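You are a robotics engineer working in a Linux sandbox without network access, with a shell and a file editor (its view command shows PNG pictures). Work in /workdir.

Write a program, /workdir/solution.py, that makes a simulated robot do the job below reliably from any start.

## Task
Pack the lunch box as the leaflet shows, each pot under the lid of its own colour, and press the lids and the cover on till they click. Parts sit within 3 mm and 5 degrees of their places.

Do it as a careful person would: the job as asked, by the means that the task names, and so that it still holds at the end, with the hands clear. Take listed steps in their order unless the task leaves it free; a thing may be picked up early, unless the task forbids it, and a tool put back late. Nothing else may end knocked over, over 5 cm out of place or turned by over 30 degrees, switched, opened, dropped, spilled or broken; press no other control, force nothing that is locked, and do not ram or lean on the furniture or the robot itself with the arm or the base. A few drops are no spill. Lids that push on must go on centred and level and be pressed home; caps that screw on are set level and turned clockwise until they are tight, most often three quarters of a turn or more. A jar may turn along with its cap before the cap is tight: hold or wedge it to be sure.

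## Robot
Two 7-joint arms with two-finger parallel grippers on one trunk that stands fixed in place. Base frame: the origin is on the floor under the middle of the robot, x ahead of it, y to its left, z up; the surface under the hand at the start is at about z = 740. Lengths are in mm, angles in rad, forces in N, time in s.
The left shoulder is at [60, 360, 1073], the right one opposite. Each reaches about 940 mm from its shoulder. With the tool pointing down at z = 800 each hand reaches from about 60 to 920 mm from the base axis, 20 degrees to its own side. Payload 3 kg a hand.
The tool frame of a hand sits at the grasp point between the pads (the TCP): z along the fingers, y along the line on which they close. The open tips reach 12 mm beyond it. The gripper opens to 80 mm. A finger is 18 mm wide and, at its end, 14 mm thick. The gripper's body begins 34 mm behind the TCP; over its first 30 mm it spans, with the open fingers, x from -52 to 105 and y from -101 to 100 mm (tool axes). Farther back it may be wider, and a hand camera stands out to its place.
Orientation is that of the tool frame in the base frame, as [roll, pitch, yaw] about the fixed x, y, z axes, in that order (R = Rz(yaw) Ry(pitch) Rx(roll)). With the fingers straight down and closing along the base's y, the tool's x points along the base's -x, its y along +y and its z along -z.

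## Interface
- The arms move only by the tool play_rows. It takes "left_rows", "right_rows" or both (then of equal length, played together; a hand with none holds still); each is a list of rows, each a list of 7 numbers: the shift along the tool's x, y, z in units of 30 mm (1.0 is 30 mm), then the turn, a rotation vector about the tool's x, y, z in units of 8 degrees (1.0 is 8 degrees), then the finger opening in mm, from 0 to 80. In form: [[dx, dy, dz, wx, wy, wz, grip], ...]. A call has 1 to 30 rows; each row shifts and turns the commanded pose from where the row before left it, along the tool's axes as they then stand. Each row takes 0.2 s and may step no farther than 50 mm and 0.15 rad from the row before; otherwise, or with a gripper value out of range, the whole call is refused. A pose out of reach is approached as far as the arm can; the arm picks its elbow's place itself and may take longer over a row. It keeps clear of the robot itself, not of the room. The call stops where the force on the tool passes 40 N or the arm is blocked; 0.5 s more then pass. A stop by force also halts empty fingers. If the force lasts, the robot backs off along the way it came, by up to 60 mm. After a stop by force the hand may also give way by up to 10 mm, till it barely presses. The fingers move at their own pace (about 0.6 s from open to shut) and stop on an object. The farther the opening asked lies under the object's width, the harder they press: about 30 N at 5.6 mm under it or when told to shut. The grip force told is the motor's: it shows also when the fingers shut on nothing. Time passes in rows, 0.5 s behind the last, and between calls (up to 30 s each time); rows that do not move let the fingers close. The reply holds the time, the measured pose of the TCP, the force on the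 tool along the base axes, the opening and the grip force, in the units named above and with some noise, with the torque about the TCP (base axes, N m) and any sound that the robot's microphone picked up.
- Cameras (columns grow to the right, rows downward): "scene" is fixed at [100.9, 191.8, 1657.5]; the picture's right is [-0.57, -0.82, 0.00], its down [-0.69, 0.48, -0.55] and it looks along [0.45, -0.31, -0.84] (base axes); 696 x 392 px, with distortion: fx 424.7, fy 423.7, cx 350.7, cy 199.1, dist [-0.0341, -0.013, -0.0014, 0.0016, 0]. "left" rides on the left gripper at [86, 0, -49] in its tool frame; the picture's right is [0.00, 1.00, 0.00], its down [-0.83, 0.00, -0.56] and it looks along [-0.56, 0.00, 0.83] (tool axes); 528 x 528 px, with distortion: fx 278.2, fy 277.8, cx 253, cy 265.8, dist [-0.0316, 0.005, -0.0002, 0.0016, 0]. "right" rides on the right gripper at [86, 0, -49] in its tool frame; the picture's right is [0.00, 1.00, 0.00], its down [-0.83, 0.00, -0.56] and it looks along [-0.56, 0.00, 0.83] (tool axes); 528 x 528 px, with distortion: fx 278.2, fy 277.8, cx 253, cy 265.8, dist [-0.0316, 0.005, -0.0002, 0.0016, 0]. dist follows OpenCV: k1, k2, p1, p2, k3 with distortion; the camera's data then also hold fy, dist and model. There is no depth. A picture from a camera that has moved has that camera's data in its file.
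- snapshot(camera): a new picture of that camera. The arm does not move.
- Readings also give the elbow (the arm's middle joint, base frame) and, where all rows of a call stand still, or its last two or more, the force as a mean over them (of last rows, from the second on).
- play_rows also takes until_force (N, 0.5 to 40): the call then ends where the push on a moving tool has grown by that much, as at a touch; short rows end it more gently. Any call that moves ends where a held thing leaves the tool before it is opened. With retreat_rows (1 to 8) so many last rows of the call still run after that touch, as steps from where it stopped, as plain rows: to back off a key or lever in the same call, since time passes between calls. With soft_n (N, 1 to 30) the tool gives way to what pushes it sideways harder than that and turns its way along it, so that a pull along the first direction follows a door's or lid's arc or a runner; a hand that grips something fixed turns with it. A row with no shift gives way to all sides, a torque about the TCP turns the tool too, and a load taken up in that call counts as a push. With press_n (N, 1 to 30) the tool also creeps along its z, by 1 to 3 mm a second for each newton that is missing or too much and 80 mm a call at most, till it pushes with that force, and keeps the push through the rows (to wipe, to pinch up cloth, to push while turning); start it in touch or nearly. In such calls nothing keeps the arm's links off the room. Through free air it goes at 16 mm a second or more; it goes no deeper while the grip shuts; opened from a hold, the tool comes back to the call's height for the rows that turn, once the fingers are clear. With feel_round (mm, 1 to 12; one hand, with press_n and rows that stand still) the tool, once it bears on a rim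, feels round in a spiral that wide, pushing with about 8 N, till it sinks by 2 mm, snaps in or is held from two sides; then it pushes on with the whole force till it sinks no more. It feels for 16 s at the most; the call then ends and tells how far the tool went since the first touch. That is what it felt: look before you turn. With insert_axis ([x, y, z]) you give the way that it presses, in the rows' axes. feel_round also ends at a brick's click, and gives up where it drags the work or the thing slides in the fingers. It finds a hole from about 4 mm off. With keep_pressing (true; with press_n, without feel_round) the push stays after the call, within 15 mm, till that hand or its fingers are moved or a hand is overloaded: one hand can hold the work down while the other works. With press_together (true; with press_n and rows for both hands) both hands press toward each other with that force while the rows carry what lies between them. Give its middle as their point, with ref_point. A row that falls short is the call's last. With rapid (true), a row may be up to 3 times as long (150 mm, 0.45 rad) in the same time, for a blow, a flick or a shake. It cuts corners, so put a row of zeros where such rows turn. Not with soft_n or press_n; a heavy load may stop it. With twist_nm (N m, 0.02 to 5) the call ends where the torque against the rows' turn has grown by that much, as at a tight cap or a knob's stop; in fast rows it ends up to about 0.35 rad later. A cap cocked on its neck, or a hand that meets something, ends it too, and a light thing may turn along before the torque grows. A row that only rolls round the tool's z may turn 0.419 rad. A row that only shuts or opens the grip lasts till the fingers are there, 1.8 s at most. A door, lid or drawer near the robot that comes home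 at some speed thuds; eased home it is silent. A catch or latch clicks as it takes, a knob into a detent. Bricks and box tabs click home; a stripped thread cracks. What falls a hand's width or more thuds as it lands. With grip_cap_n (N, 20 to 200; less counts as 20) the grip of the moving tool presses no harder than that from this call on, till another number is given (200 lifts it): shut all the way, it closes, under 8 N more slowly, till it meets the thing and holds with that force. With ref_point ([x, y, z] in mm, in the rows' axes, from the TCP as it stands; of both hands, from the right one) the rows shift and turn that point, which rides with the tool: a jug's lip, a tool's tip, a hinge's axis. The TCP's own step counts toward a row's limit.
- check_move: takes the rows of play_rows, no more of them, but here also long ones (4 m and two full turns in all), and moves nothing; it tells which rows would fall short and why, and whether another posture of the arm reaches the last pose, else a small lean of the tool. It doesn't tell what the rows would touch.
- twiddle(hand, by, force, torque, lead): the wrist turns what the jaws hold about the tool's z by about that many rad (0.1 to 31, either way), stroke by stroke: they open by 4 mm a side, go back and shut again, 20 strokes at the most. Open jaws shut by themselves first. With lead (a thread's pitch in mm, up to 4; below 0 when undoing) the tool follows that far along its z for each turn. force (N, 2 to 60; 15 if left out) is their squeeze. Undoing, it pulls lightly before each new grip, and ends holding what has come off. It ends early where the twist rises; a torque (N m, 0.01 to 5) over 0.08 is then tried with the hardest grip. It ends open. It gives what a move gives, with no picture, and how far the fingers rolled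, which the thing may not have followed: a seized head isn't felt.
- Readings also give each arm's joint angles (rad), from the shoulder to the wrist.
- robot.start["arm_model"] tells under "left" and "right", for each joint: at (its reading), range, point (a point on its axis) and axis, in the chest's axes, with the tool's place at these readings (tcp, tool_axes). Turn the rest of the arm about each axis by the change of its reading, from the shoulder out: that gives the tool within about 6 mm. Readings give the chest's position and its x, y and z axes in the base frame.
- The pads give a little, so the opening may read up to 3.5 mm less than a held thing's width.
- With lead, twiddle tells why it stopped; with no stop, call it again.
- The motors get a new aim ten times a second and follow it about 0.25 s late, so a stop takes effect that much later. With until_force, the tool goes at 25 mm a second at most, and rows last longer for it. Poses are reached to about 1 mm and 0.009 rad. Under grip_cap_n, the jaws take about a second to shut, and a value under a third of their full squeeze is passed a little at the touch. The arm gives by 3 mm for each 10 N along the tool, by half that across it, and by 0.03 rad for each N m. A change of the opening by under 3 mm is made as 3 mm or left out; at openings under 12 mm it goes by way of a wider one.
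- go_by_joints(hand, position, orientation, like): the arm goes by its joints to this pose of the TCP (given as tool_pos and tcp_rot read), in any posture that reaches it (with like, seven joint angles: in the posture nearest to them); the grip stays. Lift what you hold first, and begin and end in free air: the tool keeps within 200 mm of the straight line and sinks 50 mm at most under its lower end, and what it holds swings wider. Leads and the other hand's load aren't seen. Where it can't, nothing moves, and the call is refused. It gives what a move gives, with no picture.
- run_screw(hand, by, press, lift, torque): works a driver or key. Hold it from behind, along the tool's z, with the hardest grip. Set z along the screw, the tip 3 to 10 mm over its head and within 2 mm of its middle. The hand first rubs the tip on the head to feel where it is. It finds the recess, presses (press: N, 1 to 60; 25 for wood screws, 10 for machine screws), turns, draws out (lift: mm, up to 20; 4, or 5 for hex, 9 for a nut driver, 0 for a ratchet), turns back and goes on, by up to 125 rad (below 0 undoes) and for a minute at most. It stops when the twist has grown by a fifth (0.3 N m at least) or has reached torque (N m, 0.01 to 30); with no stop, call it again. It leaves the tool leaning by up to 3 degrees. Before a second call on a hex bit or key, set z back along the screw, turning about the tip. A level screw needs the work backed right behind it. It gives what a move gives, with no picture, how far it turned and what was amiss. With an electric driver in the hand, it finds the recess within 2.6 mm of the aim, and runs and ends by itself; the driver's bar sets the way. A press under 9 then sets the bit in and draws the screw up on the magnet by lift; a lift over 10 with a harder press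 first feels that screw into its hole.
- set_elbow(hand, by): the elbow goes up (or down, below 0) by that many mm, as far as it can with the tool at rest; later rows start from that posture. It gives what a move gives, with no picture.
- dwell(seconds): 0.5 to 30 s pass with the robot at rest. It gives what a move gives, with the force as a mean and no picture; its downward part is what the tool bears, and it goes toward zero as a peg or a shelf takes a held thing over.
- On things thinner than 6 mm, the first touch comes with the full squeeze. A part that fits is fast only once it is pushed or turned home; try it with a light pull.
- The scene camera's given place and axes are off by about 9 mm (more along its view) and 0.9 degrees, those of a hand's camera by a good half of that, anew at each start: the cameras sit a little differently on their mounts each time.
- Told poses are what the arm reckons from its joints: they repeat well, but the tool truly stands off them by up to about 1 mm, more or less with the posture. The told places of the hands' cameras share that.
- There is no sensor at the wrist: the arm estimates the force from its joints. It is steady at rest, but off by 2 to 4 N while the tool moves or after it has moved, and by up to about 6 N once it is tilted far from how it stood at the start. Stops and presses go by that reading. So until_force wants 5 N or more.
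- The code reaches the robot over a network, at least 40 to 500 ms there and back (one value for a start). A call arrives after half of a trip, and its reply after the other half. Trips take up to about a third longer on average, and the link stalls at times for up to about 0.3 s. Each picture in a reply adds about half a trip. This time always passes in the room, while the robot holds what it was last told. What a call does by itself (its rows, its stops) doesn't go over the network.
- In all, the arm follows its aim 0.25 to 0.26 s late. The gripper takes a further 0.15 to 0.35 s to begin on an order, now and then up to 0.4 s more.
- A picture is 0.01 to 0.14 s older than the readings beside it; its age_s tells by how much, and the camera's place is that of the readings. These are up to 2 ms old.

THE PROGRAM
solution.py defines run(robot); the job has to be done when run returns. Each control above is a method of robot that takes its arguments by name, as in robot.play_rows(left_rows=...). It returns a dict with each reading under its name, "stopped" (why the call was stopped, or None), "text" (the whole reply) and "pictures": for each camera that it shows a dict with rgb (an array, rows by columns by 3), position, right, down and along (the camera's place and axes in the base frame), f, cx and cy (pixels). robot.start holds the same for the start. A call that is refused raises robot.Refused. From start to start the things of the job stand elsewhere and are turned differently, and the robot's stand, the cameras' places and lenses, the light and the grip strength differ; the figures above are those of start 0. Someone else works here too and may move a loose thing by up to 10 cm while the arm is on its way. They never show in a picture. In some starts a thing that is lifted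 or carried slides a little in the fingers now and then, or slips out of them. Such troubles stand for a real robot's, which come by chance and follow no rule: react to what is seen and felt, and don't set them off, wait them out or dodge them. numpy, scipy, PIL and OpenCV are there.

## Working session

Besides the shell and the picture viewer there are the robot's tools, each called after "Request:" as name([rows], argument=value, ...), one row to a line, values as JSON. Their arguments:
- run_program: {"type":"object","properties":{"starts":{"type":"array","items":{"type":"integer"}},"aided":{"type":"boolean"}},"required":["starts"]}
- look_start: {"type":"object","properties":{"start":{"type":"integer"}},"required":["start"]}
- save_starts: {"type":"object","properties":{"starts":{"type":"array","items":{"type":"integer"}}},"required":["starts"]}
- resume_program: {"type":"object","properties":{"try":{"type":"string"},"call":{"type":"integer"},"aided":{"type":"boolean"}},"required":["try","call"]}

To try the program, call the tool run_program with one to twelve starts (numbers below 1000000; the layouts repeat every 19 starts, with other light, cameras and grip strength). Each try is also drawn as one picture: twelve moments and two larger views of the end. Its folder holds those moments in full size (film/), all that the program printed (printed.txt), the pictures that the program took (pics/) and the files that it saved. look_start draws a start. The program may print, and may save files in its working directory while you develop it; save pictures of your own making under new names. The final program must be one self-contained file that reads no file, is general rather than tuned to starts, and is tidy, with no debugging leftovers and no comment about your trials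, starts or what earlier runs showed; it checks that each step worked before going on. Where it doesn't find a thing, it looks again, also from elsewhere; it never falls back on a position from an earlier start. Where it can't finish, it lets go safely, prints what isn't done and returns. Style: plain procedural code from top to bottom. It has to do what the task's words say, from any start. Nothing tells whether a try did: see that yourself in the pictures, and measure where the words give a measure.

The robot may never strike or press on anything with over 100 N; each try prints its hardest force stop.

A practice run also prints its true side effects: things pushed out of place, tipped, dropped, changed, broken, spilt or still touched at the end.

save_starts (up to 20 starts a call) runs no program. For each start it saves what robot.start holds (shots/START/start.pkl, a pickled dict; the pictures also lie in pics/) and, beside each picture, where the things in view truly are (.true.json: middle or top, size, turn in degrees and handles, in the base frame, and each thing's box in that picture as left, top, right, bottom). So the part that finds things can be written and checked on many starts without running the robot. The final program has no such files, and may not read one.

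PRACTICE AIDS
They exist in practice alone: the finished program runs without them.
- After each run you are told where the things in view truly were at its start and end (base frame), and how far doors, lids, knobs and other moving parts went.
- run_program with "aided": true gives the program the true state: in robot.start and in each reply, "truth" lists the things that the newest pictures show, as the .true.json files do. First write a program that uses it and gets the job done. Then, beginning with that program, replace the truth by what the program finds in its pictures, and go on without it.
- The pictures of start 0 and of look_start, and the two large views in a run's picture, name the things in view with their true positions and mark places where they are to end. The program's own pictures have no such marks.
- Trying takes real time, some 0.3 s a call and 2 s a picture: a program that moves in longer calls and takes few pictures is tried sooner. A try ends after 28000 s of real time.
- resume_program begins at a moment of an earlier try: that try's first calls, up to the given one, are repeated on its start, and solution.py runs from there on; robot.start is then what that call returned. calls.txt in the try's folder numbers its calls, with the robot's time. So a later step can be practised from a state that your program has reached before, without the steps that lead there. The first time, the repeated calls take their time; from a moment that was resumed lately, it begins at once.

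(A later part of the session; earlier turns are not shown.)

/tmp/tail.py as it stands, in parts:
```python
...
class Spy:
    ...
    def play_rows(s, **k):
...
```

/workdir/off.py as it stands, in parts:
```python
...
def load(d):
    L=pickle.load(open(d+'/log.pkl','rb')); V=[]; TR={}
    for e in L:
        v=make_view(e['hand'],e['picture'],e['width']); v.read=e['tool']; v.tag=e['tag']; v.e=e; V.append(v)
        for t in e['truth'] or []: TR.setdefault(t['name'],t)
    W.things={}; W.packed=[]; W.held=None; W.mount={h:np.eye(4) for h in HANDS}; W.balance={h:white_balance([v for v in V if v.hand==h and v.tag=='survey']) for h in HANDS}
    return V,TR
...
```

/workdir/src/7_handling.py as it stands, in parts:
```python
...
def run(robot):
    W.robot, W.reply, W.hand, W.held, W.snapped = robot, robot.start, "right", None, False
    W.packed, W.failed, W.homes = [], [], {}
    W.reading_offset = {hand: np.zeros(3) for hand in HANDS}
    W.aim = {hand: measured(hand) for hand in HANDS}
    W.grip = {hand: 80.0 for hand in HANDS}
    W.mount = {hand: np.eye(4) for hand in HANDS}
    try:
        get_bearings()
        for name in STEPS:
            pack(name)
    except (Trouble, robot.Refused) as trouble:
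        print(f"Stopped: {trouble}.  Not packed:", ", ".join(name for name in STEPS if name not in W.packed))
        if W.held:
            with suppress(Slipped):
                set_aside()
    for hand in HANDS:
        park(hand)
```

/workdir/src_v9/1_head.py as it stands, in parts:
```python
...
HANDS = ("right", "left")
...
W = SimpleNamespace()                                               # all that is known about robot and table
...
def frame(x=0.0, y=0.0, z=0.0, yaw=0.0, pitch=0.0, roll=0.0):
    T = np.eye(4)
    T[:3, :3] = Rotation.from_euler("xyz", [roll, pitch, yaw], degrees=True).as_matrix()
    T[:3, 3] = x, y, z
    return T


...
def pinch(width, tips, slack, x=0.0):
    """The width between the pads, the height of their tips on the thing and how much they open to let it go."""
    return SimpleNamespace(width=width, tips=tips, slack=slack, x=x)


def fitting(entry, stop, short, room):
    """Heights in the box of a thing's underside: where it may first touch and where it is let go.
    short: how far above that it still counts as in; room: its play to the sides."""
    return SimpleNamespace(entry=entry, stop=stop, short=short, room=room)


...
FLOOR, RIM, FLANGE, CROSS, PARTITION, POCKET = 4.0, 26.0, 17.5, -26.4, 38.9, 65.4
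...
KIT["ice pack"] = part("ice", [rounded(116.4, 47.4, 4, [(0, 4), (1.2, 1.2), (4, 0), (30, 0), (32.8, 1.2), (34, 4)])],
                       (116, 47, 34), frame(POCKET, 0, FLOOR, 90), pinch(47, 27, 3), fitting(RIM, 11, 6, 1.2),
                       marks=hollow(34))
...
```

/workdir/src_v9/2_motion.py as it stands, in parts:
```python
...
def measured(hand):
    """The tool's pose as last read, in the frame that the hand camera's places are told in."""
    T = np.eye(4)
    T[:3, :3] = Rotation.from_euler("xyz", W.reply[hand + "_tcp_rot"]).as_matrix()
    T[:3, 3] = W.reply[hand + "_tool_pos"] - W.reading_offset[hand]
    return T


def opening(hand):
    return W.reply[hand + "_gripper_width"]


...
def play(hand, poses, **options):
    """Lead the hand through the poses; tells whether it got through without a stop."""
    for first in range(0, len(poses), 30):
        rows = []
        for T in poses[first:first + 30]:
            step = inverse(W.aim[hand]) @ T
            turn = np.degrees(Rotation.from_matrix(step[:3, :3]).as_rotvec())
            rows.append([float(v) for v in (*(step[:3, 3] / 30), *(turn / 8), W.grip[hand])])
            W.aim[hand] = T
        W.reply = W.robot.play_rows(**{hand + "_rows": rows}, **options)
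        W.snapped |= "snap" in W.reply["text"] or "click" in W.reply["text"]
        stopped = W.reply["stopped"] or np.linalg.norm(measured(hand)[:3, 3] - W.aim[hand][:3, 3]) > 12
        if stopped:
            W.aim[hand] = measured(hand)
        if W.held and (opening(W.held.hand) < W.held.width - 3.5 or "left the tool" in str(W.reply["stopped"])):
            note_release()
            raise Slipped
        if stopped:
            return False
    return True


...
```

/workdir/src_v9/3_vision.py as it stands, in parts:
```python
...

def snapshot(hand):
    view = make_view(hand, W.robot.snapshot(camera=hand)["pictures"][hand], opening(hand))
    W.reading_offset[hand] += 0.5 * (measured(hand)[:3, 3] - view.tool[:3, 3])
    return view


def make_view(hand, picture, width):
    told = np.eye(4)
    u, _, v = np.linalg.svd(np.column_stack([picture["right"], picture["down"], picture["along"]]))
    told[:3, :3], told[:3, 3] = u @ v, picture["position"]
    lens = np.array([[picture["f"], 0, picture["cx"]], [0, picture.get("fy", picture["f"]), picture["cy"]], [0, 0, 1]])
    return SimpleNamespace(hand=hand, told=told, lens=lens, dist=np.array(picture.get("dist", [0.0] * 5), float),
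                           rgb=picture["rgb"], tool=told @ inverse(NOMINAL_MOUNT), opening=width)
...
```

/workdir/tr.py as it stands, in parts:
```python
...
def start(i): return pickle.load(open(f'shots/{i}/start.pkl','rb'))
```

View /workdir/view/b.png

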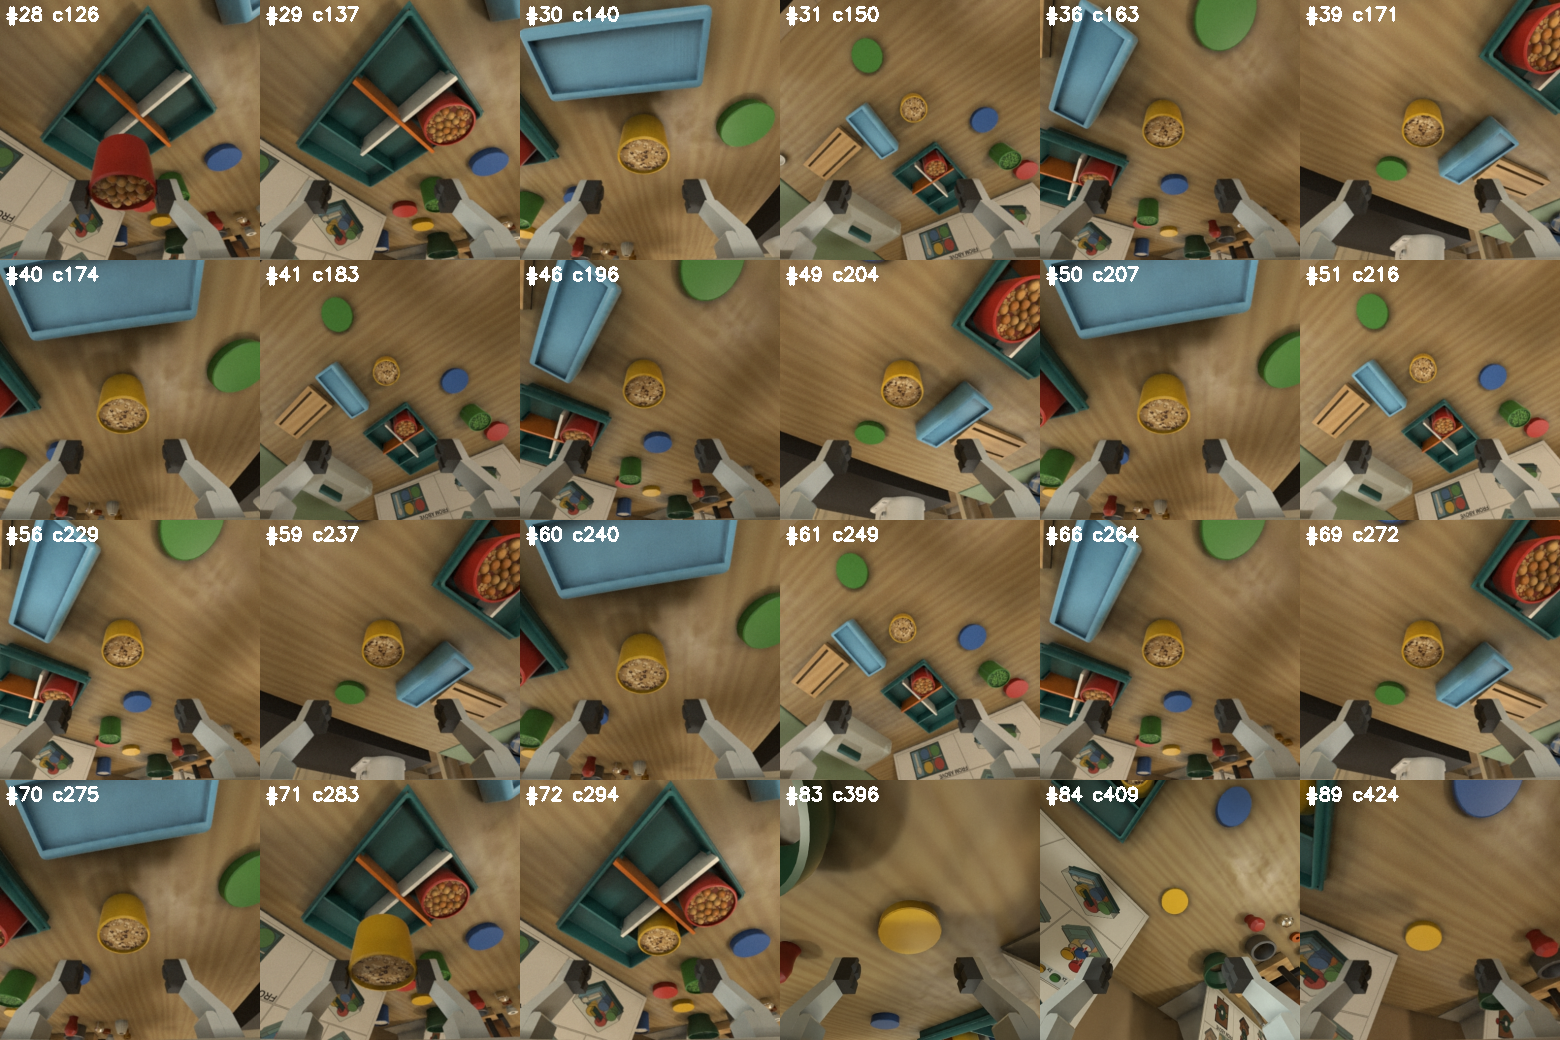

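View /workdir/view/a.png

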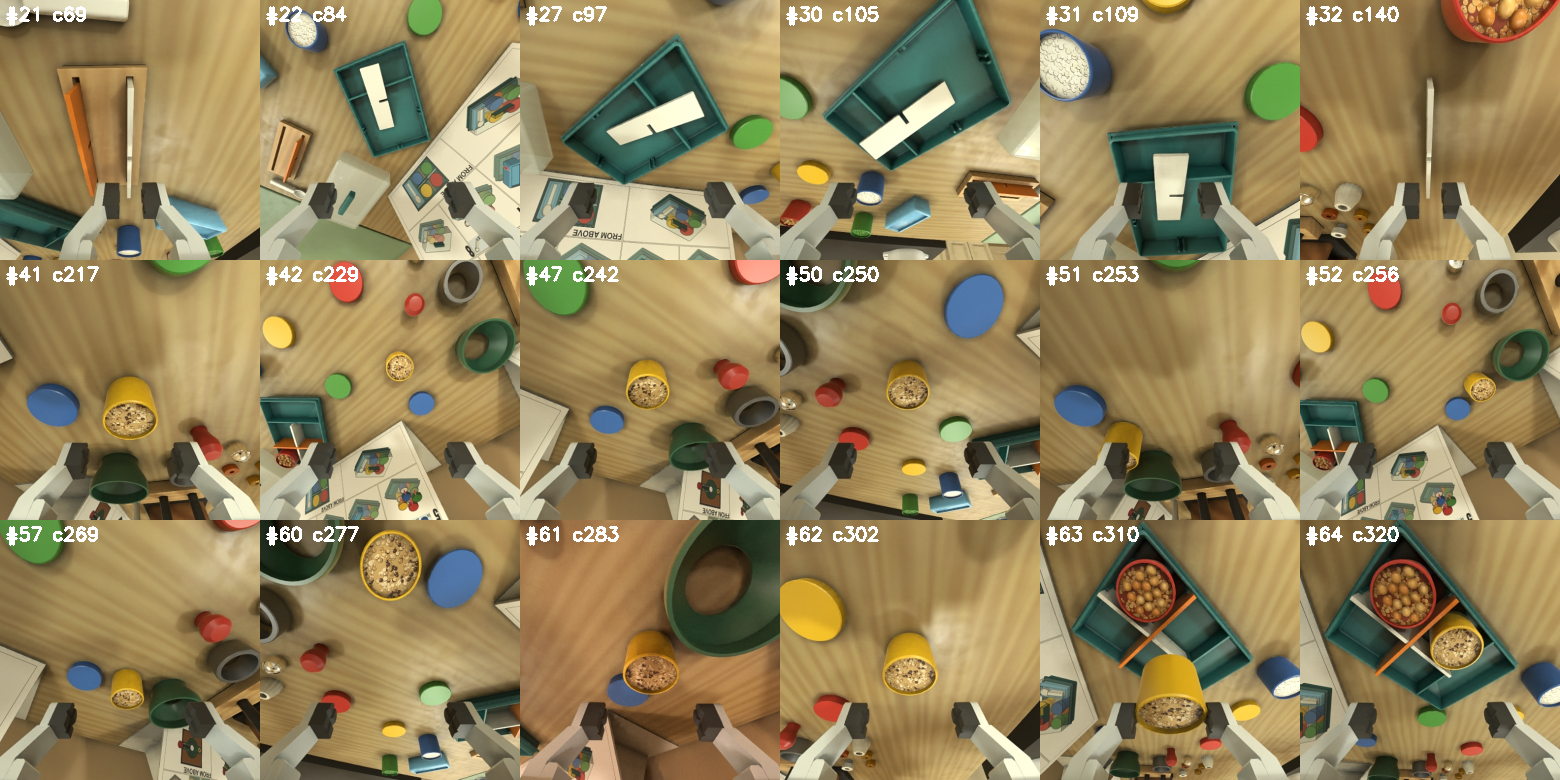

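```bash
cd /workdir && cat > solution.py <<'EOF'
import numpy as np
def run(robot):
    print("\n".join(l for l in robot.start["text"].split("\n") if not l.startswith(("left", "chest"))))
    def rows(*r):
        q = robot.play_rows(right_rows=list(r))
        print(q["t"], q["right_tool_pos"], q["right_gripper_width"], q["right_gripper_force"], q["right_force"], q["stopped"], [l for l in q["text"].split("\n") if not l.startswith(("left", "right", "chest", "t:"))])
    rows([0,0,0,0,0,0,0],[0,0,0,0,0,0,0])
    for _ in range(8):
        rows([0,0,-4/30,0,0,0,0],[0,0,-4/30,0,0,0,0],[0,0,0,0,0,0,0])
EOF
```

```text
(no output)
```

Request:
resume_program(try="043_start218", call=178)

```text
start 218: the program ran to its end; ended at 396 s after 9 calls; force stops 0; side effects: none; picture: runs/047_start218/film.png
truly, at the start (base frame, mm): lunch box middle [662.0, -89.0, 753.0], turned 8.0 degrees; white divider middle [439.0, -267.0, 760.0], turned -80.0 degrees; orange divider middle [481.0, -260.0, 760.0], turned -80.0 degrees; red pot middle [557.0, 164.0, 761.0], turned -53.0 degrees; yellow pot middle [453.0, -56.0, 761.0], turned 150.0 degrees; green pot middle [672.0, 77.0, 761.0], turned 24.0 degrees; blue pot middle [897.0, 203.0, 761.0], turned -173.0 degrees; ice pack middle [464.0, -137.0, 757.0], turned 91.0 degrees; picnic spoon middle [395.0, -417.0, 746.0], turned -4.0 degrees; red lid middle [760.0, 118.0, 746.0], turned -108.0 degrees; yellow lid middle [768.0, 216.0, 746.0], turned 15.0 degrees; green lid middle [342.0, -62.0, 746.0], turned 65.0 degrees; blue lid middle [572.0, 73.0, 746.0], turned 170.0 degrees; lunch box cover middle [683.0, -350.0, 768.0], turned -167.0 degrees; crank grip middle [650.0, 283.0, 758.0],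 turned -90.0 degrees; dome nut middle [592.0, 335.0, 751.0], turned -90.0 degrees
truly, at the end (base frame, mm): lunch box middle [662.0, -90.0, 753.0], turned 8.0 degrees; white divider middle [636.0, -93.0, 760.0], turned -172.0 degrees; orange divider middle [636.0, -94.0, 760.0], turned -82.0 degrees; red pot middle [598.0, -67.0, 765.0], turned -90.0 degrees; yellow pot middle [470.0, -38.0, 761.0], turned 143.0 degrees; green pot middle [672.0, 77.0, 761.0], turned 24.0 degrees; blue pot middle [897.0, 203.0, 761.0], turned -173.0 degrees; ice pack middle [464.0, -137.0, 757.0], turned 91.0 degrees; picnic spoon middle [395.0, -417.0, 746.0], turned -4.0 degrees; red lid middle [760.0, 118.0, 746.0], turned -108.0 degrees; yellow lid middle [768.0, 216.0, 746.0], turned 15.0 degrees; green lid middle [342.0, -62.0, 746.0], turned 65.0 degrees; blue lid middle [572.0, 73.0, 746.0], turned 170.0 degrees; lunch box cover middle [683.0, -350.0, 768.0], turned -167.0 degrees; slotted block middle [460.0, -263.0, 746.0], turned -80.0 degrees; thumb nut middle [530.0, 460.0, 746.0], turned -90.0 degrees
t: 382.8
right_tool_pos: [462.8, -40.9, 785.5]
right_tcp_rot: [3.136, -0.003, -1.66]
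right_force: [-0.5, -1.6, -1.3]
right_mean force: [-0.28, -1.67, -1.23]
right_ft_torque: [0.16, -0.13, 0.1]
right_gripper_width: 47.5
right_gripper_force: 39.0
right_joint angles: [0.368, 0.471, 0.262, 2.313, -0.309, 0.394, -0.592]
right_elbow: [252.1, -263.1, 1317.8]
right joints allow a turn about the tool's z of: [3.665, -3.491]
384.0 [462.8, -40.9, 785.5] 47.5 39.3 [-0.3, -1.7, -1.3] None []
385.5 [462.6, -40.6, 793.8] 47.5 38.9 [1.9, 1.1, -3.5] None []
387.1 [462.5, -40.3, 801.9] 37.6 0.1 [0.2, 0.0, -0.6] stopped in row 3 (right hand): the held thing left the tool; the commanded pose is now the measured one ['stopped in row 3 (right hand): the held thing left the tool; the commanded pose is now the measured one']
388.6 [462.8, -40.4, 809.6] 0.0 28.7 [0.4, -0.8, -1.7] None []
390.1 [462.9, -40.1, 817.9] 0.0 28.8 [0.7, -0.2, -1.7] None []
391.5 [462.8, -40.1, 825.8] 0.0 28.4 [0.7, -1.7, -0.5] None []
393.0 [462.5, -40.2, 833.5] 0.0 29.0 [1.5, -0.6, -2.1] None []
394.5 [462.7, -40.2, 842.1] 0.0 29.0 [1.4, -1.6, -2.1] None []
395.9 [462.5, -40.3, 849.8] 0.0 28.5 [0.0, -0.4, -2.4] None []
```

Request:
resume_program(try="043_start218", call=180)

```text
start 218: the program ran to its end; ended at 400 s after 9 calls; force stops 0; side effects: lb pot yellow is still touched; picture: runs/048_start218/film.png
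truly, at the start (base frame, mm): lunch box middle [662.0, -89.0, 753.0], turned 8.0 degrees; white divider middle [439.0, -267.0, 760.0], turned -80.0 degrees; orange divider middle [481.0, -260.0, 760.0], turned -80.0 degrees; red pot middle [557.0, 164.0, 761.0], turned -53.0 degrees; yellow pot middle [453.0, -56.0, 761.0], turned 150.0 degrees; green pot middle [672.0, 77.0, 761.0], turned 24.0 degrees; blue pot middle [897.0, 203.0, 761.0], turned -173.0 degrees; ice pack middle [464.0, -137.0, 757.0], turned 91.0 degrees; picnic spoon middle [395.0, -417.0, 746.0], turned -4.0 degrees; red lid middle [760.0, 118.0, 746.0], turned -108.0 degrees; yellow lid middle [768.0, 216.0, 746.0], turned 15.0 degrees; green lid middle [342.0, -62.0, 746.0], turned 65.0 degrees; blue lid middle [572.0, 73.0, 746.0], turned 170.0 degrees; lunch box cover middle [683.0, -350.0, 768.0], turned -167.0 degrees; crank grip middle [650.0, 283.0, 758.0], turned -90.0 degrees; dome nut middle [592.0, 335.0, 751.0], turned -90.0 degrees
truly, at the end (base frame, mm): lunch box middle [662.0, -90.0, 753.0], turned 8.0 degrees; white divider middle [636.0, -93.0, 760.0], turned -172.0 degrees; orange divider middle [636.0, -94.0, 760.0], turned -82.0 degrees; red pot middle [598.0, -67.0, 765.0], turned -90.0 degrees; yellow pot middle [463.0, -39.0, 889.0], turned 138.0 degrees; green pot middle [672.0, 77.0, 761.0], turned 24.0 degrees; blue pot middle [897.0, 203.0, 761.0], turned -173.0 degrees; ice pack middle [464.0, -137.0, 757.0], turned 91.0 degrees; picnic spoon middle [395.0, -417.0, 746.0], turned -4.0 degrees; red lid middle [760.0, 118.0, 746.0], turned -108.0 degrees; yellow lid middle [768.0, 216.0, 746.0], turned 15.0 degrees; green lid middle [342.0, -62.0, 746.0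], turned 65.0 degrees; blue lid middle [572.0, 73.0, 746.0], turned 170.0 degrees; lunch box cover middle [683.0, -350.0, 768.0], turned -167.0 degrees; slotted block middle [460.0, -263.0, 746.0], turned -80.0 degrees; thumb nut middle [530.0, 460.0, 746.0], turned -90.0 degrees
t: 387.1
right_tool_pos: [462.8, -40.9, 849.6]
right_tcp_rot: [3.136, -0.003, -1.66]
right_force: [0.3, -0.4, -2.7]
right_ft_torque: [0.03, -0.02, 0.04]
right_gripper_width: 47.5
right_gripper_force: 38.9
right_joint angles: [0.304, 0.307, 0.347, 2.342, -0.206, 0.524, -0.667]
right_elbow: [213.1, -282.0, 1351.1]
right joints allow a turn about the tool's z of: [3.491, -3.491]
388.4 [462.8, -40.9, 849.5] 47.5 38.7 [0.4, -0.4, -2.7] None []
389.8 [462.0, -40.3, 857.1] 47.5 38.9 [0.4, 0.1, -2.3] None []
391.3 [462.9, -40.5, 865.7] 47.5 39.2 [-0.4, 0.8, -2.2] None []
392.8 [462.7, -40.4, 873.6] 47.5 39.3 [1.5, -1.1, -2.5] None []
394.2 [462.8, -40.3, 881.6] 47.5 39.3 [0.6, -0.1, -1.9] None []
395.7 [462.5, -40.5, 889.2] 47.5 39.0 [1.7, -0.7, -2.2] None []
397.1 [462.7, -40.3, 897.0] 47.5 39.4 [1.7, -0.4, -2.6] None []
398.6 [463.2, -39.7, 905.3] 47.5 39.0 [-0.8, -0.8, -2.2] None []
400.1 [463.0, -39.6, 913.3] 47.5 39.4 [0.0, -0.5, -2.4] None []
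```

```bash
cd /workdir && cp -r src src_v10 && python3 - <<'EOF'
def sub(p,a,b):
    s=open(p).read(); assert s.count(a)==1,(p,a); open(p,'w').write(s.replace(a,b))
sub('src/3_vision.py','''def snapshot(hand):
    view = make_view(hand, W.robot.snapshot(camera=hand)["pictures"][hand], opening(hand))
    W.reading_offset[hand] += 0.5 * (measured(hand)[:3, 3] - view.tool[:3, 3])
    return view
''','''def snapshot(hand):
    """A picture, with the tool's pose as the camera's told place gives it.

    That pose and the one read differ by a level shift and by one that rides with the tool; all pictures tell them.
    """
    view = make_view(hand, W.robot.snapshot(camera=hand)["pictures"][hand], opening(hand))
    rows = np.column_stack([np.eye(3, 2), view.tool[:3, :3], W.reply[hand + "_tool_pos"] - view.tool[:3, 3]])
    equations = W.equations[hand] = np.vstack([W.equations[hand], rows])
    shifts = np.linalg.lstsq(equations[:, :5], equations[:, 5], rcond=None)[0]
    W.reading_offset[hand][:2], view.tool = shifts[:2], view.tool @ frame(*shifts[2:])
    return view
''')
sub('src/7_handling.py','''    W.reading_offset = {hand: np.zeros(3) for hand in HANDS}
''','''    W.reading_offset = {hand: np.zeros(3) for hand in HANDS}
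    W.equations = {hand: 0.3 * np.eye(5, 6) for hand in HANDS}       # to begin with, the shifts are taken to be small
''')
sub('src/1_head.py','pinch(47, 27, 3), fitting(RIM, 11, 6, 1.2)','pinch(47, 25, 3), fitting(RIM, 13, 6, 1.2)')
sub('src/2_motion.py','''        if W.held and (opening(W.held.hand) < W.held.width - 3.5 or "left the tool" in str(W.reply["stopped"])):
''','''        if W.held and (opening(W.held.hand) < min(W.held.width - 3.5, 0.87 * W.held.width)
                       or "left the tool" in str(W.reply["stopped"])):
''')
EOF
cat > t73.py <<'EOF'
from off import *
# replay the offset fit on logged pictures, with a made-up shift of the told mount
class R:
    def snapshot(s,camera): return {'pictures':{camera:s.p}}
W.robot=R()
for d in sorted(glob.glob('runs/036_start*'))[:3]:
  L=pickle.load(open(d+'/log.pkl','rb'))
  for m in ((0,0,0),(0,0,2.7),(2,-1,0)):
    W.reading_offset={h:np.zeros(3) for h in HANDS}; W.equations={h:0.3*np.eye(5,6) for h in HANDS}; out=[]; res=[]
    for e in L:
        h=e['hand']; v0=make_view(h,e['picture'],80); W.robot.p=dict(e['picture'],position=np.array(e['picture']['position'])+v0.tool[:3,:3]@m)
        W.reply={h+'_tool_pos':list(e['tool'][:3,3]+e['state']['reading_offset'][h]),h+'_gripper_width':80,h+'_tcp_rot':[0,0,0]}
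        v=snapshot(h); out.append(v.tool[:3,3]-v0.tool[:3,3]); res.append(measured(h)[:3,3]-v.tool[:3,3])
    out=np.array(out); res=np.array(res); print(d[-3:],m,'first 21 max',abs(out[:21]).max(0),'later max',abs(out[21:]).max(0),'residual',res[21:].mean(0),res[21:].std(0))
EOF
python3 t73.py; ./mk.sh final; python3 lint.py
```

```text
158 (0, 0, 0) first 21 max [0.4  0.44 0.78] later max [0.17 0.18 0.19] residual [ 0.04  0.04 -0.02] [0.19 0.23 0.23]
158 (0, 0, 2.7) first 21 max [0.57 0.45 0.98] later max [0.17 0.18 0.21] residual [ 0.04  0.04 -0.01] [0.19 0.23 0.23]
158 (2, -1, 0) first 21 max [0.97 0.95 0.71] later max [0.18 0.2  0.19] residual [ 0.04  0.04 -0.02] [0.19 0.23 0.23]
159 (0, 0, 0) first 21 max [0.31 0.29 0.38] later max [0.13 0.11 0.16] residual [ 0.01 -0.   -0.  ] [0.16 0.2  0.19]
159 (0, 0, 2.7) first 21 max [0.72 0.28 0.3 ] later max [0.13 0.11 0.18] residual [ 0.01 -0.    0.  ] [0.16 0.2  0.19]
159 (2, -1, 0) first 21 max [1.17 0.44 0.45] later max [0.13 0.12 0.17] residual [ 0.01  0.   -0.  ] [0.16 0.2  0.19]
160 (0, 0, 0) first 21 max [0.26 0.32 0.17] later max [0.15 0.16 0.18] residual [ 0.01 -0.02 -0.02] [0.17 0.15 0.16]
160 (0, 0, 2.7) first 21 max [0.57 0.32 0.32] later max [0.15 0.16 0.19] residual [ 0.01 -0.02 -0.01] [0.17 0.15 0.16]
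160 (2, -1, 0) first 21 max [1.03 0.85 0.24] later max [0.16 0.18 0.18] residual [ 0.01 -0.02 -0.02] [0.17 0.15 0.16]
unused ['run']
long []
```

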